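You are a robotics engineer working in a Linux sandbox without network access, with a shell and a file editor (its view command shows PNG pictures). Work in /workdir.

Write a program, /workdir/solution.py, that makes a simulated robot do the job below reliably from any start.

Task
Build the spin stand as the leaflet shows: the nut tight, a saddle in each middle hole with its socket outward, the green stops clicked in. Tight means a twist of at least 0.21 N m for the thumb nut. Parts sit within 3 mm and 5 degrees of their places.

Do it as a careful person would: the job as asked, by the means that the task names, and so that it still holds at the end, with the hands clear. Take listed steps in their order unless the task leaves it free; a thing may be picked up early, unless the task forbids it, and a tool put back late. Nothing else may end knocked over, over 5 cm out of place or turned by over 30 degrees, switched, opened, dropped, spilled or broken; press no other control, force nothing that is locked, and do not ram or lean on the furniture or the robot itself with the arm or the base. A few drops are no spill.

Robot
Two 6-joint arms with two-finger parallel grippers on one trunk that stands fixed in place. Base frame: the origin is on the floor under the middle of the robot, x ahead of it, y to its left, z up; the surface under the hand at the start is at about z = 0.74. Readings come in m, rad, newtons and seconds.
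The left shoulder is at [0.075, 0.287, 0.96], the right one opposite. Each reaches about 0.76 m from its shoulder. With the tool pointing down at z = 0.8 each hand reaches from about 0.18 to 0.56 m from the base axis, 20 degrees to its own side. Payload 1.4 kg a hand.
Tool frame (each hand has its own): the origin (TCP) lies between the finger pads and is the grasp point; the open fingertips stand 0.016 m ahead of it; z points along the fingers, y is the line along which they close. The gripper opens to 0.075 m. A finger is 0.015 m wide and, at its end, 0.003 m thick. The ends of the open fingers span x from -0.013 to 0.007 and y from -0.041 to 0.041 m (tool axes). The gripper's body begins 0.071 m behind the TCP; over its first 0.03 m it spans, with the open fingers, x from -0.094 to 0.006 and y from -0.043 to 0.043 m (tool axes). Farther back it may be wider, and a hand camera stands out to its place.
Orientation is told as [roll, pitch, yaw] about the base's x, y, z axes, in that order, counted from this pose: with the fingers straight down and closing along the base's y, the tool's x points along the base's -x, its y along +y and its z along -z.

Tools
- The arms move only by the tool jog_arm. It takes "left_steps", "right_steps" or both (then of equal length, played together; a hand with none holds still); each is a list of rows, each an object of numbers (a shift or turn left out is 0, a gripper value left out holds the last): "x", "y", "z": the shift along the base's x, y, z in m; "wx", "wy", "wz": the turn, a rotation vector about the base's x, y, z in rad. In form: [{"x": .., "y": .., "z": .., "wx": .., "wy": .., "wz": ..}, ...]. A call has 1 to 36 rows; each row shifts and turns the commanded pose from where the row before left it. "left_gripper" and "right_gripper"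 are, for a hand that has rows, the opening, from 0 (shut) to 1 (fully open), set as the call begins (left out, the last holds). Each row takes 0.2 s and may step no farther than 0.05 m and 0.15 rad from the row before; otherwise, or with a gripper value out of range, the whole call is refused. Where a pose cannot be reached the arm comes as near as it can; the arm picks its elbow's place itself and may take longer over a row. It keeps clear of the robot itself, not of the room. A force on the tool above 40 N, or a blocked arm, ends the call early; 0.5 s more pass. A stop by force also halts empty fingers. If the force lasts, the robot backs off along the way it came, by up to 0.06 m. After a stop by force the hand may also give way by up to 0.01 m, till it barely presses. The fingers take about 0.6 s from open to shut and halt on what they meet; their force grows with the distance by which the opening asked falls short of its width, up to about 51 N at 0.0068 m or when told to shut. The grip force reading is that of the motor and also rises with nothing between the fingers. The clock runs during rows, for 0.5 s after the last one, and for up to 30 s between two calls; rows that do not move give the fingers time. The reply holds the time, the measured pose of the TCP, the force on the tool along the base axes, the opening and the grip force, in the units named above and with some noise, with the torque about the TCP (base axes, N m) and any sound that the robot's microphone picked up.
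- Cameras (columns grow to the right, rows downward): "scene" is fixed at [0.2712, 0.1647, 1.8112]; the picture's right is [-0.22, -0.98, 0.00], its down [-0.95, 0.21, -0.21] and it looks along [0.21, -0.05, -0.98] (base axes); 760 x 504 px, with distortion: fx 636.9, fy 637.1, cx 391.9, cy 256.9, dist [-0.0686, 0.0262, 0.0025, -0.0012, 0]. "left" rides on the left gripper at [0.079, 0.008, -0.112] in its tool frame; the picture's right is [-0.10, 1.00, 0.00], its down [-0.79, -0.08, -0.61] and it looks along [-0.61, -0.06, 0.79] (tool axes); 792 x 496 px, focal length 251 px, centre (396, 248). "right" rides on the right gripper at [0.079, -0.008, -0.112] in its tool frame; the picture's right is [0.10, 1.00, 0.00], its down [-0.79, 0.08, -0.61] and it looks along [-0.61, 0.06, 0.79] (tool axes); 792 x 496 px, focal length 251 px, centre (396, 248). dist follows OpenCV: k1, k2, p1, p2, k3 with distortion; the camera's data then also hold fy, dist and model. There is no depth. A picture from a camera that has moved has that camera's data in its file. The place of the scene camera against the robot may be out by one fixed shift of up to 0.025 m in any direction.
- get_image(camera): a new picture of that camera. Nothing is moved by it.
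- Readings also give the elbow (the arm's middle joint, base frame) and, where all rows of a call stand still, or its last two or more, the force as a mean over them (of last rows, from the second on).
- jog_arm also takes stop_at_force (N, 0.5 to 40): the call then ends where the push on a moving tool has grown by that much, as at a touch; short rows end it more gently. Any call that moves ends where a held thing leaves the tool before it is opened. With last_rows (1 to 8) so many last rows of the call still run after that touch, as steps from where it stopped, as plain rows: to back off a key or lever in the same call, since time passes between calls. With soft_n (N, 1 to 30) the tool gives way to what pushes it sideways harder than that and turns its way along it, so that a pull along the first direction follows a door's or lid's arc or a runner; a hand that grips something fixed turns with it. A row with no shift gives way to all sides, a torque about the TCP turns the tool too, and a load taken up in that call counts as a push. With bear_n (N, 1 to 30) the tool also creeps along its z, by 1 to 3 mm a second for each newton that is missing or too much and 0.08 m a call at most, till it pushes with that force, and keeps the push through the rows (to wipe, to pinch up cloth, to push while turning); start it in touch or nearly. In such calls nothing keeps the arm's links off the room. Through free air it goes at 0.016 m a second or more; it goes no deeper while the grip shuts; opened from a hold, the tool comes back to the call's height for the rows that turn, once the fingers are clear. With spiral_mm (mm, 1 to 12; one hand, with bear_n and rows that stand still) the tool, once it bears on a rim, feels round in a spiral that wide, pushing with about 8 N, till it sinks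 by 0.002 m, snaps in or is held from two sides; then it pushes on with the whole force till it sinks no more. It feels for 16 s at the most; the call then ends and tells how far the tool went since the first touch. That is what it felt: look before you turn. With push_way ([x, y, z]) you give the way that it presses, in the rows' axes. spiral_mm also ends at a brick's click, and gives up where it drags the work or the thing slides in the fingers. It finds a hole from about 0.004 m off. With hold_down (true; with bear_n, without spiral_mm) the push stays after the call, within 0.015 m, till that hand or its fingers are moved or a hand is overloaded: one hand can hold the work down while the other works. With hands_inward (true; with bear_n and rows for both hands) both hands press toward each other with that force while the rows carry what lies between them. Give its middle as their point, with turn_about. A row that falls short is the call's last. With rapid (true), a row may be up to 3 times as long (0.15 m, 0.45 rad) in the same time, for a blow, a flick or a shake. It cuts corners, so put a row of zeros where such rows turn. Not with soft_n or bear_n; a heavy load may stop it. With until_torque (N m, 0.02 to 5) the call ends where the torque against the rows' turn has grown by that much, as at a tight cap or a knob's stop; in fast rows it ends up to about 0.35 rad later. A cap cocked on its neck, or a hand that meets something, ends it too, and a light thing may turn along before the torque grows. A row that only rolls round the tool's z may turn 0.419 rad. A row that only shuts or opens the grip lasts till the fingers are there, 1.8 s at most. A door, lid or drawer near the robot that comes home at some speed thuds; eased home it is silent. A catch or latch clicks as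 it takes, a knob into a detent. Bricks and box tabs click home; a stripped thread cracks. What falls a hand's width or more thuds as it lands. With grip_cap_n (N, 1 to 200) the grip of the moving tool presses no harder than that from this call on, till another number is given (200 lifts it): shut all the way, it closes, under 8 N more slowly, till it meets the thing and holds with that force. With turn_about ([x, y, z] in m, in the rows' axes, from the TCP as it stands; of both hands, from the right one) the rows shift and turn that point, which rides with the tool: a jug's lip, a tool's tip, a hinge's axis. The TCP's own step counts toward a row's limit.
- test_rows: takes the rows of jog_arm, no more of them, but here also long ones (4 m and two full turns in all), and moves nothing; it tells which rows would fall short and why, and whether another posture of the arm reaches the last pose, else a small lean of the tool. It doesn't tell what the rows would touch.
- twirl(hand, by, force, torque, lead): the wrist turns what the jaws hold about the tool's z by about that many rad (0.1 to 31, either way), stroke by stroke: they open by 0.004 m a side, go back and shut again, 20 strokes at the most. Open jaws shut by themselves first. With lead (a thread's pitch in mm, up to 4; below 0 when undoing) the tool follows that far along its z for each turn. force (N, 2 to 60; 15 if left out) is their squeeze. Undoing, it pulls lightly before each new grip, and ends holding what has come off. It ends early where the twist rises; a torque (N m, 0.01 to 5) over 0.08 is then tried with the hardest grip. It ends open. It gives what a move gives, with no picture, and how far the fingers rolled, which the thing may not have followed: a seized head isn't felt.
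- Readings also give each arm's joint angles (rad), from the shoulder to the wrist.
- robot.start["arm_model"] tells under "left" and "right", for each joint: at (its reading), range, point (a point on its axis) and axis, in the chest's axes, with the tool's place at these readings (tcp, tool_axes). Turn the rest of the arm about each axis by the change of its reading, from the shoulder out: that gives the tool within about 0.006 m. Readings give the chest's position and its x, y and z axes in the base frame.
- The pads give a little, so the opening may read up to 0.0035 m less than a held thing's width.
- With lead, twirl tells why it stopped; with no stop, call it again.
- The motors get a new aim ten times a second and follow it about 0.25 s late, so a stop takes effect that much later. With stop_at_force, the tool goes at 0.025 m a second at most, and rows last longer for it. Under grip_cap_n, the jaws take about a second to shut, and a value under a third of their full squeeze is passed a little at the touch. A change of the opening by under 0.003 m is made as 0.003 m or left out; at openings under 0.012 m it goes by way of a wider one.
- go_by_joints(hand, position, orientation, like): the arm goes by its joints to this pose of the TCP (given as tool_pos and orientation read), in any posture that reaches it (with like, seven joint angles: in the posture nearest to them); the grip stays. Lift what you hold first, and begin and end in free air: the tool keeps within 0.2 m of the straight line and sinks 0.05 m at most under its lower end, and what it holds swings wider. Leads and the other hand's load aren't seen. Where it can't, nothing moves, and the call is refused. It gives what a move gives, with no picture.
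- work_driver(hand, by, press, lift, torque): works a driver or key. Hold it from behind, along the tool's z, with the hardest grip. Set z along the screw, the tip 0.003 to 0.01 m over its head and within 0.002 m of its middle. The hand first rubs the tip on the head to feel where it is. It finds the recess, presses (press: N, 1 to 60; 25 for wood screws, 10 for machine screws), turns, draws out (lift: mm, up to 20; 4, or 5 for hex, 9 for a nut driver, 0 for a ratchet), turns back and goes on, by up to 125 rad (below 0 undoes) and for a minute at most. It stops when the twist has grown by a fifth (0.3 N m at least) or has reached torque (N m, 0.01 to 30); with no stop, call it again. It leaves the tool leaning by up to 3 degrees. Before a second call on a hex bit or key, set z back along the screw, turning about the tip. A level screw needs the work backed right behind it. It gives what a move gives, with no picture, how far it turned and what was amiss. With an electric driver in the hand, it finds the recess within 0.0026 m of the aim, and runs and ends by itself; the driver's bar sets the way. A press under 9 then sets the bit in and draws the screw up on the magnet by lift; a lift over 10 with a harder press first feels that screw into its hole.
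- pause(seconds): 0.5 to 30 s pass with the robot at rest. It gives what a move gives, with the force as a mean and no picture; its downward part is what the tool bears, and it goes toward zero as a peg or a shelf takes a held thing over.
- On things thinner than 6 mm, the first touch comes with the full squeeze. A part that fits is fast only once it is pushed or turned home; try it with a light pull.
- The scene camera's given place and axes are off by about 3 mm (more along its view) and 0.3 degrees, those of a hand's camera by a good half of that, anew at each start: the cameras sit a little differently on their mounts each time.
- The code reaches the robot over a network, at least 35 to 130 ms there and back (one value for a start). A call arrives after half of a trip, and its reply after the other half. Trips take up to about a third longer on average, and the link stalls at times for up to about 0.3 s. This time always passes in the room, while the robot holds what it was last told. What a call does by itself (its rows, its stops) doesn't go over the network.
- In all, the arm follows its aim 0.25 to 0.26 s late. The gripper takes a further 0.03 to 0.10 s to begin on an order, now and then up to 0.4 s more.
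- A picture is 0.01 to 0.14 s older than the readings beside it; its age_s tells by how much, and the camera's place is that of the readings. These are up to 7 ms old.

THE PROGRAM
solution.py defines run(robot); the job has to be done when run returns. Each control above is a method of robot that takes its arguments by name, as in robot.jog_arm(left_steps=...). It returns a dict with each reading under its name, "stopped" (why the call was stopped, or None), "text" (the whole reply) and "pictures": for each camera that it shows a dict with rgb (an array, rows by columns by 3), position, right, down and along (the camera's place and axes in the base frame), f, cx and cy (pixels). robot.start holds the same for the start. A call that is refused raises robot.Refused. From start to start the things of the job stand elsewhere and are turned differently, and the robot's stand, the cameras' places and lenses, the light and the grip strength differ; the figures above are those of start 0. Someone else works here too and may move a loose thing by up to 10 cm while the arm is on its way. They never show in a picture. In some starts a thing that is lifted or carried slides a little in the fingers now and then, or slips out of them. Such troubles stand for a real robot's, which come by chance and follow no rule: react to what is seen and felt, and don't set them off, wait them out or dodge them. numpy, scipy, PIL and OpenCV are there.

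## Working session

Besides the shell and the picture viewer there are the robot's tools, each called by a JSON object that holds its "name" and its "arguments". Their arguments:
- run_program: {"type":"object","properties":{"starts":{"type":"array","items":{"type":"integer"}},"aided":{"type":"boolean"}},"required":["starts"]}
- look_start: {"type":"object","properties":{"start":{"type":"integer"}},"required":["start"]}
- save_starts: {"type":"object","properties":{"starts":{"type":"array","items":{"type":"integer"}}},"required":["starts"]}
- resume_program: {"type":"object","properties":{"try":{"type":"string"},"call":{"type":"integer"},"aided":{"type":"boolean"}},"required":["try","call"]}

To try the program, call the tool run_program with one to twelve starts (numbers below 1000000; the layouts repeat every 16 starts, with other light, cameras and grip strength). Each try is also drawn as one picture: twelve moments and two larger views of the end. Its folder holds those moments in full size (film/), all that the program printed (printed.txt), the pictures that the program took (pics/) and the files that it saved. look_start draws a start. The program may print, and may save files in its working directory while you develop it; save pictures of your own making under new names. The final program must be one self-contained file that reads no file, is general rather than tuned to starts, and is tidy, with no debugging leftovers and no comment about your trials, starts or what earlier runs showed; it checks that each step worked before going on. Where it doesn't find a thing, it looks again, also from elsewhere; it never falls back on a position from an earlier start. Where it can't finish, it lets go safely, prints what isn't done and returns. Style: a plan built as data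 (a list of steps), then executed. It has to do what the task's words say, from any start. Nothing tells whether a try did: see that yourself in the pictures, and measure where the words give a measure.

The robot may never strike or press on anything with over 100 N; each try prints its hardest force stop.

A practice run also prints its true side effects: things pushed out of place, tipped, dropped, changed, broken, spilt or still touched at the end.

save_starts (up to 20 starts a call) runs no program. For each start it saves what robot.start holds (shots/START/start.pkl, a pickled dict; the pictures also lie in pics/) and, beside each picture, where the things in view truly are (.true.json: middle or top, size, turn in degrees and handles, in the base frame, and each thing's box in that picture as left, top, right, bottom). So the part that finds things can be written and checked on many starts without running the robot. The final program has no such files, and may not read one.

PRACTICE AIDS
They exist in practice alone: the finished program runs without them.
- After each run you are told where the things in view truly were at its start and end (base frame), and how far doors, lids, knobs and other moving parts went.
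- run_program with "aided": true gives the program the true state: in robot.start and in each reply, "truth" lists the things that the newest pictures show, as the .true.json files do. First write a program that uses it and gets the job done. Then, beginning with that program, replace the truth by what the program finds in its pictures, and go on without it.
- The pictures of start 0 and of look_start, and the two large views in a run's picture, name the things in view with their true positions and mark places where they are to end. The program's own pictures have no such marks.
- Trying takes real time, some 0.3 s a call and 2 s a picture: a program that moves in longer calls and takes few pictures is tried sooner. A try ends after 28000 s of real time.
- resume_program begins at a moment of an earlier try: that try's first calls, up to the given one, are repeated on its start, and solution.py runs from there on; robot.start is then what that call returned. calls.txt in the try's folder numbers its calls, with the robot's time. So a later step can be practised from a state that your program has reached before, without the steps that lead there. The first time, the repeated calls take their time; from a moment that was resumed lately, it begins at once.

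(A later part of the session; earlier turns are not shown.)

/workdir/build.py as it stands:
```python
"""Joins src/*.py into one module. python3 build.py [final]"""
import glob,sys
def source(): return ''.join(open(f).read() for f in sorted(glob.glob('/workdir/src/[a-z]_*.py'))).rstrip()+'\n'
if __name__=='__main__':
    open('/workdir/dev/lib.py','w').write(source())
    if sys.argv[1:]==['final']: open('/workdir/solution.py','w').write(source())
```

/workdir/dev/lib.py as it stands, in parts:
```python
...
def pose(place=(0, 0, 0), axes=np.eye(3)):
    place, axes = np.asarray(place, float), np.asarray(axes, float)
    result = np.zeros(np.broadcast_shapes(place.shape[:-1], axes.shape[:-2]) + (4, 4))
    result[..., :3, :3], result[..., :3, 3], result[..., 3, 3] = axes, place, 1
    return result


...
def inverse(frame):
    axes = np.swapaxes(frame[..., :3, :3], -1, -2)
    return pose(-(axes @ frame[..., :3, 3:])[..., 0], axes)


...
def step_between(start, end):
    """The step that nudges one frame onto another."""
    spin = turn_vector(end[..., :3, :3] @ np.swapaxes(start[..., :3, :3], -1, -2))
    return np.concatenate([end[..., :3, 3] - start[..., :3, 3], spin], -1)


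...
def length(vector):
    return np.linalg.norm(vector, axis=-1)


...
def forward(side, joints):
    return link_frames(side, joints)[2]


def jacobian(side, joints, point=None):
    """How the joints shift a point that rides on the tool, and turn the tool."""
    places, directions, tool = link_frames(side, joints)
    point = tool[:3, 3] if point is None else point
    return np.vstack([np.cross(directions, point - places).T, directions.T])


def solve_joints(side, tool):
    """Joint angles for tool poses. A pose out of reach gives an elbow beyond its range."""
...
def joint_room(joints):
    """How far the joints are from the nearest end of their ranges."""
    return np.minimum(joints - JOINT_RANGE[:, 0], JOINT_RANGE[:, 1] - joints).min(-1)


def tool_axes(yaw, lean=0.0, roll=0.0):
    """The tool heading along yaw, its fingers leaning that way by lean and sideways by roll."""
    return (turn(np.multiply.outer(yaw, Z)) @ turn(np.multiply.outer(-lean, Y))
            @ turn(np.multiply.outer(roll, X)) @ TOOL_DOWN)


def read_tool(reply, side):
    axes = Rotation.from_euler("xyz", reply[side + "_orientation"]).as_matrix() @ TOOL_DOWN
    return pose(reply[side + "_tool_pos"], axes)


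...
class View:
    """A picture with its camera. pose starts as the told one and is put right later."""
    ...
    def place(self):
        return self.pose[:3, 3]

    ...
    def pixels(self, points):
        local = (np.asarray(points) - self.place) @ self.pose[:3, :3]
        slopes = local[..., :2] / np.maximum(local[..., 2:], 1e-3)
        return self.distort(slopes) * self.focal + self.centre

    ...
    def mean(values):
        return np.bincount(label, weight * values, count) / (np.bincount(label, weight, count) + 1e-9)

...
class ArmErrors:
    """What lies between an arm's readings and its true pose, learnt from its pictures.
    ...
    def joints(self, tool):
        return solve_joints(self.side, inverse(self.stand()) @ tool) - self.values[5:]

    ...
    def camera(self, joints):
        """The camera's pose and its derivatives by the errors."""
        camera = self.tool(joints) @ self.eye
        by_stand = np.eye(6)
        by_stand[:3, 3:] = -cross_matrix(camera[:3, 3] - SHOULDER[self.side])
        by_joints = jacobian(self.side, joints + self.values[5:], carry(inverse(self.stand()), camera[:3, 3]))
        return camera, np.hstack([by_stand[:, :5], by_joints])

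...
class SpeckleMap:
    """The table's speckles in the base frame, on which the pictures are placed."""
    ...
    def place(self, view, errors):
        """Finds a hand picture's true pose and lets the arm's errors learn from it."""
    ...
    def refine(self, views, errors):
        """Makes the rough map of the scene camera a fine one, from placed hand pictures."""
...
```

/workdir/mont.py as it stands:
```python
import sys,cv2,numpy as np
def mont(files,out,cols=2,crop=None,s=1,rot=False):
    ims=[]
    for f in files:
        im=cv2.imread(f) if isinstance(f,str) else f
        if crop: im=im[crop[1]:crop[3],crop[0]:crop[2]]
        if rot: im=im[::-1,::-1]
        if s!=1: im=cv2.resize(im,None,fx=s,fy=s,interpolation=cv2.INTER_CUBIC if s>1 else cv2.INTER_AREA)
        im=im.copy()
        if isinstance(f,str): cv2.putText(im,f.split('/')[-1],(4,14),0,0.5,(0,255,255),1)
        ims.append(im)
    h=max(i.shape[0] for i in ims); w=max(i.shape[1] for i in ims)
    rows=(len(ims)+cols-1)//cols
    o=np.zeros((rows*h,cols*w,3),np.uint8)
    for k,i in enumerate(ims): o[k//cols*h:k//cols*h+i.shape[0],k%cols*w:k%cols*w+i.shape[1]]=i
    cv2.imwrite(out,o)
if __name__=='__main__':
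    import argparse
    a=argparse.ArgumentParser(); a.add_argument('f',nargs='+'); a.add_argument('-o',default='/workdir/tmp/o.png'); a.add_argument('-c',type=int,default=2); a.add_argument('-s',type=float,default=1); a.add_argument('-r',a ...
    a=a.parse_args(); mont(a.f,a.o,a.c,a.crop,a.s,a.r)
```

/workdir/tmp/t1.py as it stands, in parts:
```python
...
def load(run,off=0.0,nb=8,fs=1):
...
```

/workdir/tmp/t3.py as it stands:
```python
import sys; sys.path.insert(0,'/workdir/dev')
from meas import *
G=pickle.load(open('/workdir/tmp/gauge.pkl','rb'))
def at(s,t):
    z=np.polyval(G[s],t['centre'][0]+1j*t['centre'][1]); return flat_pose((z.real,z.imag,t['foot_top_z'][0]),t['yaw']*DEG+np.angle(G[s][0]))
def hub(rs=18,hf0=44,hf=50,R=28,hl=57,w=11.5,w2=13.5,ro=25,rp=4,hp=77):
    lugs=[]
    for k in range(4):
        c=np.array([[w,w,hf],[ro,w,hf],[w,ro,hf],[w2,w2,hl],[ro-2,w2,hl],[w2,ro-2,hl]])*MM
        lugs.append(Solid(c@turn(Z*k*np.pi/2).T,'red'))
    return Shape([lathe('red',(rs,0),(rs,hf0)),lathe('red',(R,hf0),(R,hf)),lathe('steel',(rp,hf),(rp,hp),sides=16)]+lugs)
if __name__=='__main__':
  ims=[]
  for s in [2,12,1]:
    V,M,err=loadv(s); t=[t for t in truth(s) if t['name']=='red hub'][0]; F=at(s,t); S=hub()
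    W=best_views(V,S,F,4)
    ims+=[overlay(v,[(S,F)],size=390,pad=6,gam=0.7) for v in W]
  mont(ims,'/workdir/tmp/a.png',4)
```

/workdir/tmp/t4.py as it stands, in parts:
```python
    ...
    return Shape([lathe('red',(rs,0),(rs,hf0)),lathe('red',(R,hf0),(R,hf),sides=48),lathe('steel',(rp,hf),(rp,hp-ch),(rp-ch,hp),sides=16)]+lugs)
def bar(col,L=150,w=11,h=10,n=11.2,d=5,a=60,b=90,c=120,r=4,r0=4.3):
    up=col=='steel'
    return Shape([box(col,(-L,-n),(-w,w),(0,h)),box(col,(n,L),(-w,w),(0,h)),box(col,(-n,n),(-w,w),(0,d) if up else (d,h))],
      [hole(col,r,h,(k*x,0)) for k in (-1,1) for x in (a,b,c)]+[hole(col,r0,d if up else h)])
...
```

View /workdir/tmp/a.png

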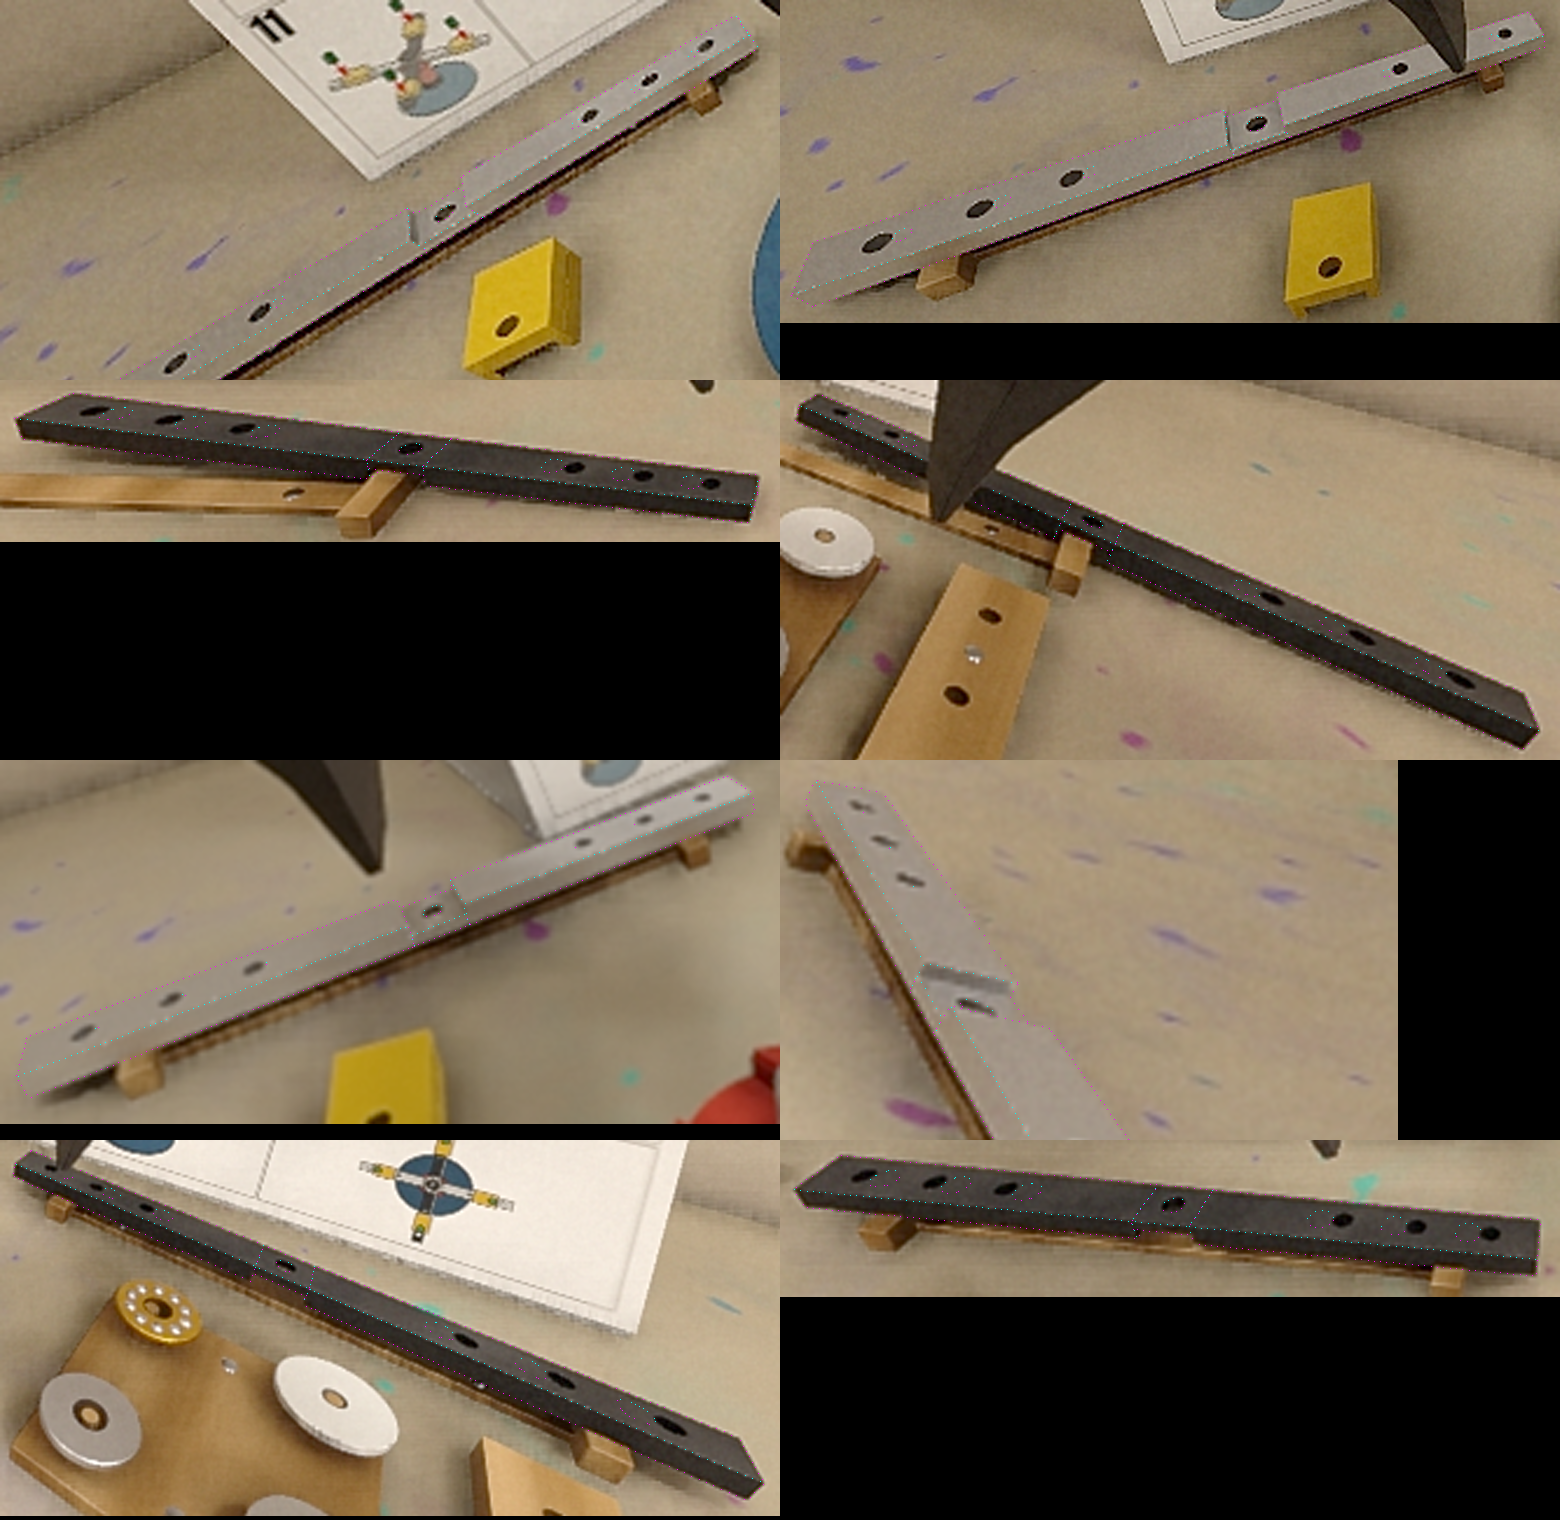

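```bash
cd /workdir && sed -i 's/a=60,b=90,c=120,r=4/a=70,b=100,c=130,r=3.5/g' tmp/t4.py && python3 tmp/t4.py | grep arm
cat > src/h_hand.py <<'E'
# ---------------------------------------------------------------- one arm

ROW_KEYS = ("x", "y", "z", "wx", "wy", "wz")
FULL_OPENING = 0.075


def paced(side, path, speed):
    """Joint aims, one for each row, along a path of joint angles, starting and ending gently."""
    path = np.asarray(path)
    fine = np.concatenate([np.linspace(a, b, 10, endpoint=False) for a, b in zip(path, path[1:])] + [path[-1:]])
    poses = forward(side, fine)
    steps = step_between(poses[:-1], poses[1:])
    effort = np.max([length(steps[:, :3]) / 0.045, length(steps[:, 3:]) / 0.135,
                     np.abs(np.diff(fine, axis=0)).max(-1) / 0.16], 0) / speed
    way = np.r_[0, np.cumsum(effort + 1e-9)]
    for count in itertools.count(1):
        rates = np.minimum(np.minimum(np.arange(1, count + 1), np.arange(count, 0, -1)) / 3, 1)
        if rates.sum() >= way[-1]:
            marks = np.cumsum(rates) / rates.sum() * way[-1]
            return np.stack([np.interp(marks, way, column) for column in fine.T], -1)


class Hand:
    """An arm with its gripper and camera. Poses are true ones, in the frame of the map."""

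    def __init__(self, robot, side):
        self.robot, self.side, self.outward = robot, side, 1 if side == "left" else -1
        self.read(robot.start)
        self.errors = ArmErrors(side, inverse(read_tool(robot.start, side)) @ View(robot.start["pictures"][side]).told)
        self.aim = self.joints

    def read(self, reply):
        self.reply = reply
        self.joints = solve_joints(self.side, read_tool(reply, self.side))
        self.opening = reply[self.side + "_opening"]
        self.force = np.array(reply.get(self.side + "_mean force", reply[self.side + "_force"]))

    @property
    def tool(self):
        return self.errors.tool(self.joints)

    def play(self, aims, opening=None, **options):
        """Sends joint aims as rows. Tells whether they all ran."""
        if opening is not None:
            options[self.side + "_gripper"] = float(np.clip(opening / FULL_OPENING, 0, 1))
        poses = forward(self.side, np.vstack([self.aim, aims]))
        rows = [dict(zip(ROW_KEYS, map(float, step))) for step in step_between(poses[:-1], poses[1:])]
        for first in range(0, len(rows), 36):
            self.read(self.robot.jog_arm(**{self.side + "_steps": rows[first:first + 36]}, **options))
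            if self.reply["stopped"]:
                self.aim = self.joints
                return False
        self.aim = np.array(aims[-1])
        return True


E
python3 build.py
cat > dev/rec.py <<'E'
"""Development only: logs every call and its reply (pictures are saved by the tool itself)."""
import os; os.environ['OMP_NUM_THREADS']='1'; os.environ['OPENBLAS_NUM_THREADS']='1'
import pickle,time,copy
def strip(r):
    r=dict(r)
    if r.get('pictures'): r['pictures']={k:{a:b for a,b in c.items() if a!='rgb'} for k,c in r['pictures'].items()}
    return r
class Rec:
    def __init__(s,robot):
        s.r=robot; s.start=robot.start; s.Refused=robot.Refused; s.n=0; s.f=open('log.pkl','wb'); s.put('start',{},robot.start)
    def put(s,*a): pickle.dump((s.n,a[0],a[1],strip(a[2])),s.f); s.f.flush()
    def note(s,**kw): s.put('note',kw,{})
    def __getattr__(s,n):
        if n.startswith('_'): raise AttributeError(n)
        def f(**kw):
            s.n+=1; r=getattr(s.r,n)(**kw); s.put(n,kw,r); return r
        return f
    def __reduce__(s): return (type(None),())
def read_log(run):
    import glob,cv2
    out=[]; f=open(f'/workdir/runs/{run}/log.pkl','rb')
    while True:
        try: out.append(pickle.load(f))
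        except EOFError: return out
def picture(run,entry,cam=None):
    import cv2
    n,name,kw,r=entry; cam=cam or kw['camera']; c=dict(r['pictures'][cam]); c['rgb']=cv2.imread(f'/workdir/runs/{run}/pics/{n:03d}_{cam}.png')[...,::-1].copy(); return c
E
cat > solution.py <<'E'
import sys; sys.path.insert(0,'/workdir/dev')
from rec import *
from lib import *
SURVEY=[((0.37,0.10,0.91),-0.3,0.0,0.0),((0.37,0.36,0.91),0.3,0.0,0.15),((0.55,0.38,0.90),0.1,0.4,-0.2),((0.56,0.16,0.90),0.2,0.45,0.1),((0.50,0.0,0.91),-0.7,0.3,0.0)]
def run(robot):
    rec=Rec(robot); H={s:Hand(rec,s) for s in ('left','right')}
    def go(h,T,speed=1,**kw):
        q=h.errors.joints(T); assert joint_room(q)>0,(T,q); return h.play(paced(h.side,[h.aim,q],speed),**kw)
    def park(h): go(h,pose((0.2,0.5*h.outward,0.98),tool_axes(0.6*h.outward)))
    def look(h,**kw):
        v=View(rec.get_image(camera=h.side)['pictures'][h.side],h.side); M.place(v,h.errors); rec.note(pose=v.pose,hits=v.hits,tool=h.errors.tool(v.joints),aim=h.aim,joints=v.joints,side=h.side,**kw); return v
    for h in H.values(): park(h)
    V=[View(rec.get_image(camera='scene')['pictures']['scene'])]; M=SpeckleMap(V[0])
    for h in H.values():
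        o=h.outward
        for p,yaw,lean,roll in SURVEY:
            go(h,pose((p[0],p[1]*o,p[2]),tool_axes(yaw*o,lean,roll*o))); V.append(look(h,tag='survey'))
        park(h)
    M.refine([v for v in V if not v.side or v.hits],{s:h.errors for s,h in H.items()})
    for h in H.values():
        go(h,pose((0.3,0.6*h.outward,0.83),tool_axes(1.2*h.outward,0.0)))
        for op in (0.075,0.055,0.036,0.02,0.0,0.075):
            h.play([h.aim]*5,opening=op); look(h,tag='fingers',opening=h.opening)
    h=H['right']
    go(h,pose((0.45,-0.1,0.92),tool_axes(0.5,0.35)))
    for sign in (1,-1):
        for i in range(16):
            h.play([h.aim+sign*np.array([1,1,1,2,2,2])*0.0012]); rec.note(tag='stair',aim=h.aim,joints=h.joints,q=h.reply['right_joint angles'])
    go(h,pose((0.45,-0.45,0.90),tool_axes(-0.3,0.3)))
    for lean in (0.0,0.5):
        go(h,pose((0.36,-0.5,0.80),tool_axes(-0.5,lean)),opening=0); look(h,tag='above')
        for z in (0.775,0.765,0.758,0.752,0.746,0.74,0.733,0.726,0.74,0.752,0.77):
            ok=go(h,pose((0.36,-0.5,z),tool_axes(-0.5,lean)),speed=0.15); h.play([h.aim]*2); look(h,tag='press',z=z,force=h.force,torque=h.reply['right_torque'],ok=ok)
            if h.force[2]>25 or not ok: break
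    park(h)
E
grep -h "green\|nut" shots/{1,2,3,4}/pics/000_scene.true.json >/dev/null; python3 - <<'E'
import json
for s in range(16):
    T=json.load(open(f'/workdir/shots/{s}/pics/000_scene.true.json'))['things']
    print(s,min((t['centre'][1],t['centre'][0],t['name']) for t in T),max((t['centre'][1],t['centre'][0],t['name']) for t in T))
E
```

```text
silver arm 0 0.6559722583553255 {'L': '150.04~0.18', 'w': '11.01~0.08', 'h': '9.98~0.11', 'n': '11.74~0.16', 'd': '4.93~0.21', 'a': '70.03~0.24', 'b': '100.01~0.27', 'c': '130.02~0.27', 'r': '3.77~0.11', 'r0': '4.13~0.28'} rms 0.18 w 0.4
black arm 4 0.7840122200315667 {'L': '150.02~0.16', 'w': '10.78~0.09', 'h': '9.87~0.10', 'n': '11.41~0.23', 'd': '5.35~0.28', 'a': '70.09~0.33', 'b': '100.26~0.33', 'c': '130.24~0.35', 'r': '3.91~0.15', 'r0': '4.20~0.36'} rms 0.19 w 0.57
silver arm 0 0.5650218302088551 {'L': '150.73~0.19', 'w': '11.16~0.09', 'h': '10.16~0.12', 'n': '11.58~0.27', 'd': '5.40~0.29', 'a': '70.40~0.37', 'b': '100.50~0.36', 'c': '130.64~0.32', 'r': '3.74~0.14', 'r0': '3.95~0.41'} rms 0.19 w 0.35
black arm 0 0.7625145144564864 {'L': '150.43~0.13', 'w': '10.88~0.07', 'h': '9.69~0.10', 'n': '11.69~0.22', 'd': '5.11~0.21', 'a': '70.38~0.31', 'b': '100.56~0.28', 'c': '130.65~0.27', 'r': '3.86~0.12', 'r0': '4.21~0.31'} rms 0.2 w 0.56
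silver arm 0 0.5183732978702034 {'L': '150.21~0.34', 'w': '11.11~0.11', 'h': '10.19~0.15', 'n': '11.73~0.30', 'd': '5.53~0.33', 'a': '70.05~0.42', 'b': '100.09~0.43', 'c': '130.13~0.41', 'r': '3.61~0.16', 'r0': '3.94~0.44'} rms 0.23 w 0.3
black arm 0 0.6897061270348938 {'L': '149.51~0.12', 'w': '10.80~0.06', 'h': '9.17~0.11', 'n': '11.60~0.27', 'd': '4.79~0.24', 'a': '70.00~0.28', 'b': '100.02~0.24', 'c': '129.93~0.25', 'r': '3.61~0.11', 'r0': '4.21~0.30'} rms 0.25 w 0.49
silver arm 4 0.471985017070429 {'L': '150.12~0.22', 'w': '11.14~0.09', 'h': '10.14~0.15', 'n': '11.73~0.24', 'd': '5.09~0.27', 'a': '70.05~0.32', 'b': '99.91~0.31', 'c': '130.04~0.29', 'r': '3.51~0.13', 'r0': '3.85~0.31'} rms 0.28 w 0.27
black arm 0 0.6079453746660576 {'L': '149.71~0.11', 'w': '10.81~0.06', 'h': '9.17~0.12', 'n': '11.97~0.23', 'd': '5.07~0.31', 'a': '70.11~0.27', 'b': '100.08~0.25', 'c': '130.07~0.23', 'r': '3.64~0.11', 'r0': '4.26~0.33'} rms 0.28 w 0.43
0 (-0.287, 0.446, 'green stop peg') (0.465, 0.44, 'yellow saddle')
1 (-0.203, 0.664, 'green stop peg') (0.496, 0.51, 'yellow saddle')
2 (-0.126, 0.645, 'black arm') (0.478, 0.433, 'yellow saddle')
3 (-0.264, 0.501, 'black arm') (0.433, 0.555, 'red hub')
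4 (-0.258, 0.549, 'green stop peg') (0.416, 0.556, 'yellow saddle')
5 (-0.244, 0.43, 'green stop peg') (0.467, 0.534, 'yellow saddle')
6 (-0.228, 0.342, 'green stop peg') (0.439, 0.519, 'yellow saddle')
7 (-0.256, 0.381, 'green stop peg') (0.433, 0.395, 'yellow saddle')
8 (-0.386, 0.358, 'green stop peg') (0.369, 0.551, 'red hub')
9 (-0.243, 0.565, 'green stop peg') (0.411, 0.522, 'yellow saddle')
10 (-0.303, 0.422, 'green stop peg') (0.453, 0.557, 'yellow saddle')
11 (-0.409, 0.485, 'green stop peg') (0.327, 0.432, 'red hub')
12 (-0.41, 0.559, 'thumb nut') (0.36, 0.494, 'yellow saddle')
13 (-0.175, 0.408, 'green stop peg') (0.523, 0.525, 'yellow saddle')
14 (-0.303, 0.468, 'green stop peg') (0.44, 0.537, 'silver arm')
15 (-0.254, 0.478, 'green stop peg') (0.43, 0.453, 'red hub')
```

```bash
cd /workdir && python3 - <<'E'
s=open('solution.py').read()
s=s.replace("""    for h in H.values():
        go(h,pose((0.3,0.6*h.outward,0.83),tool_axes(1.2*h.outward,0.0)))""","""    for h in [H['right']]:
        go(h,pose((0.40,-0.36,0.80),tool_axes(-0.2,-0.15)))""")
s=s.replace("(0.36,-0.5,0.80),tool_axes(-0.5,lean)","(0.42,-0.36,0.80),tool_axes(-0.165,lean)").replace("(0.36,-0.5,z),tool_axes(-0.5,lean)","(0.42,-0.36,z),tool_axes(-0.165,lean)").replace("(0.45,-0.45,0.90)","(0.42,-0.36,0.90)")
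s=s.replace("for lean in (0.0,0.5)","for lean in (0.0,0.5)")
open('solution.py','w').write(s)
E
python3 - <<'E'
import sys; sys.path.insert(0,'/workdir/dev')
from tools import *
for p,yaw,lean,roll in [((0.37,0.10,0.91),-0.3,0.0,0.0),((0.37,0.36,0.91),0.3,0.0,0.15),((0.55,0.38,0.90),0.1,0.4,-0.2),((0.56,0.16,0.90),0.2,0.45,0.1),((0.50,0.0,0.91),-0.7,0.3,0.0),((0.2,0.5,0.98),0.6,0,0),((0.42,0.36,0.73),0.165,0.5,0),((0.4,0.36,0.8),0.2,-0.15,0)]:
    q=solve_joints('left',pose(p,tool_axes(yaw,lean,roll))); print(q,joint_room(q))
E
```

```text
[-0.5441  0.565  -0.1949 -0.3701 -0.      0.2441] 0.8850974979682824
[ 0.1362  0.3832  0.0826 -0.4412  0.148   0.1656] 1.0888063633460219
[ 0.234   0.7422 -0.4292 -0.6845 -0.2505 -0.1274] 0.6508346379199049
[-0.3322  0.8694 -0.6587 -0.556   0.3106  0.5005] 0.42129437813060067
[-0.597   1.1919 -1.3649 -0.1597 -0.0304 -0.0984] -0.2848862508799035
[ 0.9058  0.0512  0.2023 -0.2535 -0.     -0.3058] 1.0512068473610234
[ 0.1652  0.5764  0.7184 -1.7948 -0.0001 -0.0001] -0.26476887139992433
[ 0.1789  0.7637 -0.0294 -0.5844 -0.0032  0.0209] 0.9455840186969953
```

```bash
cd /workdir && python3 - <<'E'
s=open('solution.py').read()
s=s.replace("((0.50,0.0,0.91),-0.7,0.3,0.0)","((0.47,0.01,0.91),-0.9,0.35,0.0)")
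s=s.replace("(0.42,-0.36,0.80),tool_axes(-0.165,lean)","(0.42+0.26*lean,-0.36,0.80),tool_axes(-0.15,lean)").replace("(0.42,-0.36,z),tool_axes(-0.165,lean)","(0.42+0.26*lean,-0.36,z),tool_axes(-0.15,lean)")
open('solution.py','w').write(s)
import sys; sys.path.insert(0,'/workdir/dev')
from tools import *
for p,yaw,lean,roll in [((0.47,0.01,0.91),-0.9,0.35,0.0),((0.55,0.36,0.726),0.15,0.5,0),((0.55,0.36,0.8),0.15,0.5,0)]:
    q=solve_joints('left',pose(p,tool_axes(yaw,lean,roll))); print(q,joint_room(q))
E
```

```text
[-0.6066  0.8069 -0.6006 -0.5425 -0.0993 -0.2765] 0.4793766688845015
[ 0.1193  0.9014  0.0562 -1.4574  0.0147  0.027 ] 0.0726347329637469
[ 0.1193  0.7361  0.0165 -1.2524  0.0147  0.027 ] 0.2776420692798012
```

{"name": "run_program", "arguments": {"starts": [1,2]}}

```text
start 1: the program ran to its end; ended at 128 s after 113 calls; force stops 0; side effects: none; picture: runs/007_start1/film.png
truly, at the start (base frame, m): bearing ring middle [0.483, 0.035, 0.76], turned -90.0 degrees; ball cage middle [0.555, 0.034, 0.761], turned -86.0 degrees; bearing ring middle [0.483, -0.035, 0.76], turned -90.0 degrees; red hub middle [0.321, 0.284, 0.778], turned 135.0 degrees; silver arm middle [0.637, 0.365, 0.757], turned -90.0 degrees; black arm middle [0.628, -0.008, 0.757], turned -90.0 degrees; clamp disc middle [0.553, -0.035, 0.76], turned -90.0 degrees; yellow saddle middle [0.294, 0.036, 0.749], turned 91.0 degrees; yellow saddle middle [0.43, 0.373, 0.749], turned 142.0 degrees; yellow saddle middle [0.549, 0.305, 0.749], turned 47.0 degrees; yellow saddle middle [0.51, 0.496, 0.749], turned -141.0 degrees; thumb nut middle [0.524, -0.188, 0.746], turned -4.0 degrees; green stop peg middle [0.342, 0.155, 0.748], turned -28.0 degrees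; green stop peg middle [0.31, -0.103, 0.748], turned -66.0 degrees; green stop peg middle [0.665, -0.006, 0.748], turned -152.0 degrees; green stop peg middle [0.664, -0.203, 0.748], turned 101.0 degrees
truly, at the end (base frame, m): bearing ring middle [0.483, 0.035, 0.76], turned -90.0 degrees; ball cage middle [0.555, 0.034, 0.761], turned -86.0 degrees; bearing ring middle [0.483, -0.035, 0.76], turned -90.0 degrees; red hub middle [0.321, 0.284, 0.778], turned 135.0 degrees; silver arm middle [0.637, 0.365, 0.757], turned -90.0 degrees; black arm middle [0.628, -0.008, 0.757], turned -90.0 degrees; clamp disc middle [0.553, -0.035, 0.76], turned -90.0 degrees; yellow saddle middle [0.294, 0.036, 0.749], turned 91.0 degrees; yellow saddle middle [0.43, 0.373, 0.749], turned 142.0 degrees; yellow saddle middle [0.549, 0.305, 0.749], turned 47.0 degrees; yellow saddle middle [0.51, 0.496, 0.749], turned -141.0 degrees; thumb nut middle [0.524, -0.188, 0.746], turned -4.0 degrees; green stop peg middle [0.342, 0.155, 0.748], turned -28.0 degrees; green stop peg middle [0.31, -0.103, 0.748], turned -66.0 degrees; green stop peg middle [0.665, -0.006, 0.748], turned -152.0 degrees; green stop peg middle [0.664, -0.203, 0.748], turned 101.0 degrees

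start 2: the program ran to its end; ended at 128 s after 113 calls; force stops 0; side effects: none; picture: runs/007_start2/film.png
truly, at the start (base frame, m): bearing ring middle [0.483, 0.035, 0.76], turned -90.0 degrees; ball cage middle [0.553, 0.035, 0.761], turned -90.0 degrees; bearing ring middle [0.483, -0.035, 0.76], turned -90.0 degrees; red hub middle [0.304, 0.329, 0.778], turned -20.0 degrees; silver arm middle [0.628, 0.328, 0.757], turned -90.0 degrees; black arm middle [0.645, -0.126, 0.752], turned -95.0 degrees; clamp disc middle [0.553, -0.035, 0.76], turned -90.0 degrees; yellow saddle middle [0.425, 0.324, 0.749], turned -164.0 degrees; yellow saddle middle [0.433, 0.478, 0.749], turned 20.0 degrees; yellow saddle middle [0.552, 0.308, 0.749], turned 168.0 degrees; yellow saddle middle [0.497, 0.4, 0.749], turned 2.0 degrees; thumb nut middle [0.339, -0.022, 0.746], turned -66.0 degrees; green stop peg middle [0.582, 0.149, 0.748], turned 30.0 degrees; green stop peg middle [0.413, -0.032, 0.748], turned -178.0 degrees; green stop peg middle [0.573, 0.096, 0.748], turned -61.0 degrees; green stop peg middle [0.404, 0.007, 0.748], turned 178.0 degrees
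truly, at the end (base frame, m): bearing ring middle [0.483, 0.035, 0.76], turned -90.0 degrees; ball cage middle [0.553, 0.035, 0.761], turned -90.0 degrees; bearing ring middle [0.483, -0.035, 0.76], turned -90.0 degrees; red hub middle [0.304, 0.329, 0.778], turned -20.0 degrees; silver arm middle [0.628, 0.328, 0.757], turned -90.0 degrees; black arm middle [0.645, -0.126, 0.752], turned -95.0 degrees; clamp disc middle [0.553, -0.035, 0.76], turned -90.0 degrees; yellow saddle middle [0.425, 0.324, 0.749], turned -164.0 degrees; yellow saddle middle [0.433, 0.478, 0.749], turned 20.0 degrees; yellow saddle middle [0.552, 0.308, 0.749], turned 168.0 degrees; yellow saddle middle [0.497, 0.4, 0.749], turned 2.0 degrees; thumb nut middle [0.339, -0.022, 0.746], turned -66.0 degrees; green stop peg middle [0.582, 0.149, 0.748], turned 30.0 degrees; green stop peg middle [0.413, -0.032, 0.748], turned -178.0 degrees; green stop peg middle [0.573, 0.096, 0.748], turned -61.0 degrees; green stop peg middle [0.404, 0.007, 0.748], turned 178.0 degrees
```

```bash
cd /workdir; cat > tmp/t1.py <<'E'
import sys; sys.path.insert(0,'/workdir/dev')
from tools import *
from rec import *
np.set_printoptions(precision=1,suppress=True,linewidth=200)
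for run in ['007_start1','007_start2']:
    L=read_log(run); N=[e[2] for e in L if e[1]=='note']
    print([n['hits'] for n in N if 'hits' in n])
    S=[n for n in N if n['tag']=='stair']
    for i,n in enumerate(S):
        if run[-1]=='1' or i in(15,31): print((n['aim']-S[0]['aim'])*1000,(n['joints']-S[0]['aim'])*1000)
    for n in N:
        if n['tag']=='above': R=n; print('above',(n['aim']-n['joints'])*1000)
        if n['tag']=='press':
            J=jacobian('right',n['joints']); 
            print(n['z'],n['ok'],'true',n['tool'][:3,3]*1000,'read-vs-true',(step_between(forward('right',n['joints']),n['tool'])-step_between(forward('right',R['joints']),R['tool']))*1000,'F',n['force'],'dq',(n['aim']-n['joints'])*1000)
E
python3 tmp/t1.py; ls runs/007_start1/pics | head -30; head -20 runs/007_start1/calls.txt | cut -c1-200
```

```text
[61, 21, 31, 27, 44, 61, 38, 20, 18, 24, 44, 42, 36, 35, 36, 44, 34, 30, 25, 23, 21, 21, 21, 19, 18, 18, 17, 18, 17, 18]
[0. 0. 0. 0. 0. 0.] [ 0.2 -1.1  7.4  1.2 -0.7 -7.5]
[1.2 1.2 1.2 2.4 2.4 2.4] [ 2.1  0.9 -2.3  1.9 -0.3 -7.5]
[2.4 2.4 2.4 4.8 4.8 4.8] [ 2.6 -0.1  4.6  1.   1.2 -7.9]
[3.6 3.6 3.6 7.2 7.2 7.2] [5.1 0.3 6.1 1.5 1.2 0.1]
[4.8 4.8 4.8 9.6 9.6 9.6] [ 4.8  2.   2.9  5.9  2.5 -1.5]
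[ 6.  6.  6. 12. 12. 12.] [5.8 1.9 4.7 6.5 3.5 4.3]
[ 7.2  7.2  7.2 14.4 14.4 14.4] [ 8.   2.5 12.2  7.5  6.   7. ]
[ 8.4  8.4  8.4 16.8 16.8 16.8] [10.4  2.9 10.9 10.4  5.7  6.7]
[ 9.6  9.6  9.6 19.2 19.2 19.2] [ 7.8  7.1  7.3 17.7 16.2 12.1]
[10.8 10.8 10.8 21.6 21.6 21.6] [10.3  7.6 10.9 18.7 16.4 13.7]
[12. 12. 12. 24. 24. 24.] [12.2  9.6 12.2 19.6 17.2 16.7]
[13.2 13.2 13.2 26.4 26.4 26.4] [14.   6.5 17.7 16.3 17.6 17.8]
[14.4 14.4 14.4 28.8 28.8 28.8] [15.8  9.9 16.2 20.8 19.2 23.8]
[15.6 15.6 15.6 31.2 31.2 31.2] [15.9 14.7 16.  24.6 25.3 23. ]
[16.8 16.8 16.8 33.6 33.6 33.6] [18.9 13.8 16.3 27.2 25.8 22.1]
[18. 18. 18. 36. 36. 36.] [18.4 13.9 21.2 26.9 29.8 29.4]
[16.8 16.8 16.8 33.6 33.6 33.6] [16.  14.1 16.3 29.7 30.7 31.6]
[15.6 15.6 15.6 31.2 31.2 31.2] [16.1 14.3 16.2 33.5 29.4 31.6]
[14.4 14.4 14.4 28.8 28.8 28.8] [14.3 13.6 15.5 31.  29.7 31.3]
[13.2 13.2 13.2 26.4 26.4 26.4] [13.4 12.5 13.7 29.9 30.  31.1]
[12. 12. 12. 24. 24. 24.] [12.9 11.6 14.9 27.5 28.3 31.5]
[10.8 10.8 10.8 21.6 21.6 21.6] [11.5 13.4  4.9 29.5 28.6 30.8]
[ 9.6  9.6  9.6 19.2 19.2 19.2] [12.4 13.4  3.6 30.3 23.7 28.1]
[ 8.4  8.4  8.4 16.8 16.8 16.8] [10.7 12.3  8.  24.9 24.7 24.9]
[ 7.2  7.2  7.2 14.4 14.4 14.4] [ 9.7 12.8  4.6 24.6 23.6 21. ]
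[ 6.  6.  6. 12. 12. 12.] [ 9.4 13.2  0.5 23.9 18.4 19.3]
[4.8 4.8 4.8 9.6 9.6 9.6] [ 7.8 12.3 -1.4 21.2 13.6 15.9]
[3.6 3.6 3.6 7.2 7.2 7.2] [ 6.3 11.8 -5.5 20.6 11.8 15.3]
[2.4 2.4 2.4 4.8 4.8 4.8] [ 4.1 10.3 -3.7 21.1  9.  10.8]
[1.2 1.2 1.2 2.4 2.4 2.4] [ 0.3  7.7 -4.2 19.3 11.6 11.5]
[0. 0. 0. 0. 0. 0.] [2.1 2.5 1.2 8.6 5.2 8.6]
[-1.2 -1.2 -1.2 -2.4 -2.4 -2.4] [-0.6  3.6 -0.6  7.   4.2  5.5]
above [2.2 2.4 0.6 4.6 6.4 8.4]
0.775 True true [ 418.9 -360.4  776.7] read-vs-true [-0.4 -0.3  0.2 -1.3  1.4 -0.8] F [-0.5 -0.3  2.3] dq [-1.8  1.9  3.3 -9.6  5.8  7. ]
0.765 True true [ 418.3 -360.7  766.8] read-vs-true [-0.5 -0.2  0.1 -1.1  2.  -1. ] F [ 0.1 -0.1  1.9] dq [ 0.9  4.7 -0.6 -9.   4.8  6. ]
0.758 True true [ 418.6 -360.7  759.7] read-vs-true [-0.4 -0.3  0.2 -1.2  1.9 -1.4] F [-0.5 -0.   2.2] dq [ 0.7  4.  -0.7 -8.   4.8  5.6]
0.752 True true [ 418.4 -360.7  755.5] read-vs-true [-0.5 -0.3  0.3 -1.2  2.2 -1.2] F [-4.4  0.3  7.3] dq [  0.8   6.    4.1 -17.7   5.    5.5]
0.746 True true [ 418.2 -360.3  754.6] read-vs-true [-0.2 -0.4  0.7 -1.5  1.4 -1.5] F [-1.4 -0.8 16.2] dq [ -0.4  14.9  10.2 -38.1   4.9   5.3]
0.74 True true [ 417.2 -360.3  753.5] read-vs-true [ 0.7 -0.6  1.5 -1.9 -1.8 -1.5] F [ 0.4 -1.4 26.8] dq [ -0.   23.9  14.1 -60.6   5.    5.4]
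above [ 1.8 -0.1 -9.  -7.7 -1.4 -7.4]
0.775 True true [ 549.1 -359.4  776.7] read-vs-true [ 0.4  0.1 -0.1  1.5 -1.1 -0.1] F [-0.7 -0.1  2.6] dq [-1.1  5.5 -1.  -8.3 -0.  -3.2]
0.765 True true [ 549.5 -359.4  766.6] read-vs-true [ 0.5  0.4 -0.2  2.3 -1.1  0.4] F [-0.1 -0.2  2.5] dq [-0.5  5.   0.1 -7.4 -1.  -3. ]
0.758 True true [ 548.9 -359.8  758.5] read-vs-true [ 0.7  0.9 -0.3  2.9 -1.2  1.6] F [-1.2  0.2  2.5] dq [ 1.3  2.8 -0.9 -6.3 -2.2 -2.9]
0.752 True true [ 548.7 -359.5  756. ] read-vs-true [ 1.   1.1  0.1  2.9 -2.2  2.4] F [-6.9  0.7 11.6] dq [  0.2   9.4   3.  -20.4  -2.2  -2.9]
0.746 True true [ 548.6 -359.6  755.2] read-vs-true [ 1.5  1.4  0.7  3.1 -4.   3.2] F [-7.6  1.1 20.6] dq [  0.4  22.7   2.  -32.2  -2.3  -3.1]
0.74 True true [ 548.6 -359.1  753.4] read-vs-true [ 2.6  1.4  1.9  2.9 -7.8  3.7] F [-9.7  1.  31.5] dq [ -0.9  33.4  -0.1 -41.2  -2.5  -3.1]
[69, 21, 27, 28, 42, 72, 46, 18, 18, 28, 45, 38, 35, 36, 34, 43, 31, 29, 24, 22, 20, 20, 20, 21, 22, 21, 19, 17, 17, 16]
[18. 18. 18. 36. 36. 36.] [17.9 15.6 17.6 26.8 26.1 25.1]
[-1.2 -1.2 -1.2 -2.4 -2.4 -2.4] [ -0.4   9.1 -16.1  15.7   7.9   6.2]
above [-4.2  4.8 -4.8  7.3  6.4 15.3]
0.775 True true [ 419.6 -359.8  777.7] read-vs-true [-0.4  0.4  0.1 -0.6  1.7  0.6] F [-0.2  0.6  2.1] dq [-1.4  5.8  1.9 -7.7  6.4  9.4]
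0.765 True true [ 420.2 -360.3  766.7] read-vs-true [-0.4  0.6  0.1 -0.8  2.3  0.8] F [-0.7  0.5  2.3] dq [-0.9  1.2  5.2 -8.1  6.7  8. ]
0.758 True true [ 420.3 -360.5  759.4] read-vs-true [-0.4  0.7  0.2 -1.4  2.8  1. ] F [-2.2  0.9  2. ] dq [ -0.7  -1.4   8.6 -11.    6.6   7.5]
0.752 True true [ 421.1 -360.1  753.9] read-vs-true [-0.5  0.7  0.3 -1.7  3.1  0.8] F [-1.9  0.5  3.4] dq [ -2.8  -1.9  11.8 -13.2   7.3   8.6]
0.746 True true [ 420.6 -360.5  753. ] read-vs-true [-0.2  0.8  0.6 -1.8  2.4  0.9] F [ 2.8 -0.1 14.1] dq [ -1.3  10.9  12.  -27.5   7.6   7.4]
0.74 True true [ 420.1 -360.3  752. ] read-vs-true [ 0.5  0.8  1.2 -2.5  0.1  0.9] F [ 1.4  0.2 25.1] dq [ -1.5  18.6  19.3 -51.1   7.3   7.7]
above [  3.4  -7.2   4.5 -15.6  -4.   -9.5]
0.775 True true [ 549.9 -360.8  776.5] read-vs-true [ 0.3 -0.4  0.2  1.4 -0.3  0.4] F [-2.  -0.3  2. ] dq [  0.9   0.1   8.2 -14.4  -1.2  -4.8]
0.765 True true [ 549.8 -360.4  767.4] read-vs-true [ 0.4 -0.5  0.3  2.  -0.2  0.3] F [ 0.2 -0.6  2.5] dq [  0.6   3.4   6.4 -14.4  -1.   -4.1]
0.758 True true [ 549.9 -360.2  760.8] read-vs-true [ 0.5 -0.6  0.3  2.3 -0.2  0.2] F [-0.2 -0.6  2.7] dq [  0.2   4.5   7.  -16.1  -1.3  -3.6]
0.752 True true [ 549.7 -360.   756.3] read-vs-true [ 0.8 -0.7  0.6  2.  -0.9  0. ] F [-6.2  0.1 10. ] dq [ -0.1   6.5  10.2 -24.9  -1.1  -3.2]
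0.746 True true [ 549.9 -360.4  755.3] read-vs-true [ 1.2 -0.8  1.3  2.1 -2.5  0.2] F [-8.8  0.3 20. ] dq [  0.7  16.9  14.2 -40.8  -0.4  -3.9]
0.74 True true [ 549.8 -360.6  754. ] read-vs-true [ 2.1 -0.8  2.4  1.9 -5.7  0.6] F [-9.8  0.9 31.2] dq [  1.2  29.3  12.2 -51.5  -1.1  -4.4]
000_left.json
000_left.png
000_right.json
000_right.png
000_scene.json
000_scene.png
003_scene.json
003_scene.png
005_left.json
005_left.png
008_left.json
008_left.png
010_left.json
010_left.png
012_left.json
012_left.png
015_left.json
015_left.png
019_right.json
019_right.png
021_right.json
021_right.png
023_right.json
023_right.png
026_right.json
026_right.png
029_right.json
029_right.png
034_right.json
034_right.png
1 2.9 s jog_arm
2 5.0 s jog_arm
3 5.1 s get_image
4 8.4 s jog_arm
5 8.6 s get_image
6 11.1 s jog_arm
7 11.2 s get_image
8 13.4 s jog_arm
9 13.6 s get_image
10 15.9 s jog_arm
11 16.0 s get_image
12 18.9 s jog_arm
13 19.0 s get_image
14 23.2 s jog_arm
15 26.5 s jog_arm
16 26.7 s get_image
17 29.2 s jog_arm
18 29.3 s get_image
19 31.5 s jog_arm
20 31.6 s get_image
```

```bash
cd /workdir && cat > tmp/t1.py <<'E'
import sys; sys.path.insert(0,'/workdir/dev')
from tools import *
from rec import *
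np.set_printoptions(precision=1,suppress=True,linewidth=200)
ims=[]
for run in ['007_start2','007_start1']:
    L=read_log(run); st=L[0][3]; eye=inverse(read_tool(st,'right'))@View(picture(run,L[0],'right')).told
    W=[]
    for a,b in zip(L,L[1:]):
        if b[1]=='note' and b[2]['tag']=='fingers':
            v=View(picture(run,a),'right'); v.pose=eye; v.opening=b[2]['opening']; W.append(v)
    print([v.opening for v in W])
    al=np.radians(np.arange(-75,-24,0.25)); s=np.arange(-0.95,0.95,0.002)
    A,S=np.meshgrid(al,s,indexing='ij'); px=W[0].pixels(eye[:3,3]+0.1*np.stack([np.sin(A),S,np.cos(A)],-1)).astype(np.float32)
    R=[cv2.remap(v.rgb,px,None,cv2.INTER_LINEAR).astype(float).mean(-1) for v in W]
    if run[-1]=='2': ims=[np.repeat((255*(r/255)**.6).astype(np.uint8)[...,None],3,-1) for r in R[:4]]
    out=[]
    for i in range(0,len(al),4):
        E=[]
        for v,r in list(zip(W,R))[:4]:
            row=r[i]; thr=0.5*(np.percentile(row,80)+np.percentile(row,3)); d=row<min(thr,100)
            g=np.gradient(cv2.GaussianBlur(row[None],(0,0),1.5)[0]); k=np.nonzero(d[1:]!=d[:-1])[0]
            e=[]
            for j in k:
                lo=max(j-4,1); m=lo+np.argmax(np.abs(g[lo:j+5])); a,b,c=np.abs(g[m-1:m+2]) if m<len(g)-1 else (0,1,0); e.append(s[m]+0.002*0.5*(c-a)/(2*b-a-c+1e-9))
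            if len(e)==4: E.append([v.opening/2]+e)
        E=np.array(E)
        if len(E)>=3:
            line=[]
            for j,sg in enumerate([-1,-1,1,1]):
                k,b=np.polyfit(sg*E[:,0],E[:,1+j],1); r=1/k; line+=[eye[0,3]+r*np.sin(al[i]),eye[1,3]+b*r,eye[2,3]+r*np.cos(al[i])]
            print(round(np.degrees(al[i])),len(E),*np.reshape(line,(4,3))*1000)
mont(ims,'/workdir/tmp/a.png',1)
E
python3 tmp/t1.py
```

```text
[ WARN:0@0.250] global loadsave.cpp:275 findDecoder imread_('/workdir/runs/007_start2/pics/028_right.png'): can't open/read file: check file path/integrity
Traceback (most recent call last):
  File "/workdir/tmp/t1.py", line 11, in <module>
    v=View(picture(run,a),'right'); v.pose=eye; v.opening=b[2]['opening']; W.append(v)
           ~~~~~~~^^^^^^^
  File "/workdir/dev/rec.py", line 27, in picture
    n,name,kw,r=entry; cam=cam or kw['camera']; c=dict(r['pictures'][cam]); c['rgb']=cv2.imread(f'/workdir/runs/{run}/pics/{n:03d}_{cam}.png')[...,::-1].copy(); return c
                                                                                     ~~~~~~~~~~~~~~~~~~~~~~~~~~~~~~~~~~~~~~~~~~~~~~~~~~~~~~~~~^^^^^^^^^^
TypeError: 'NoneType' object is not subscriptable
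```

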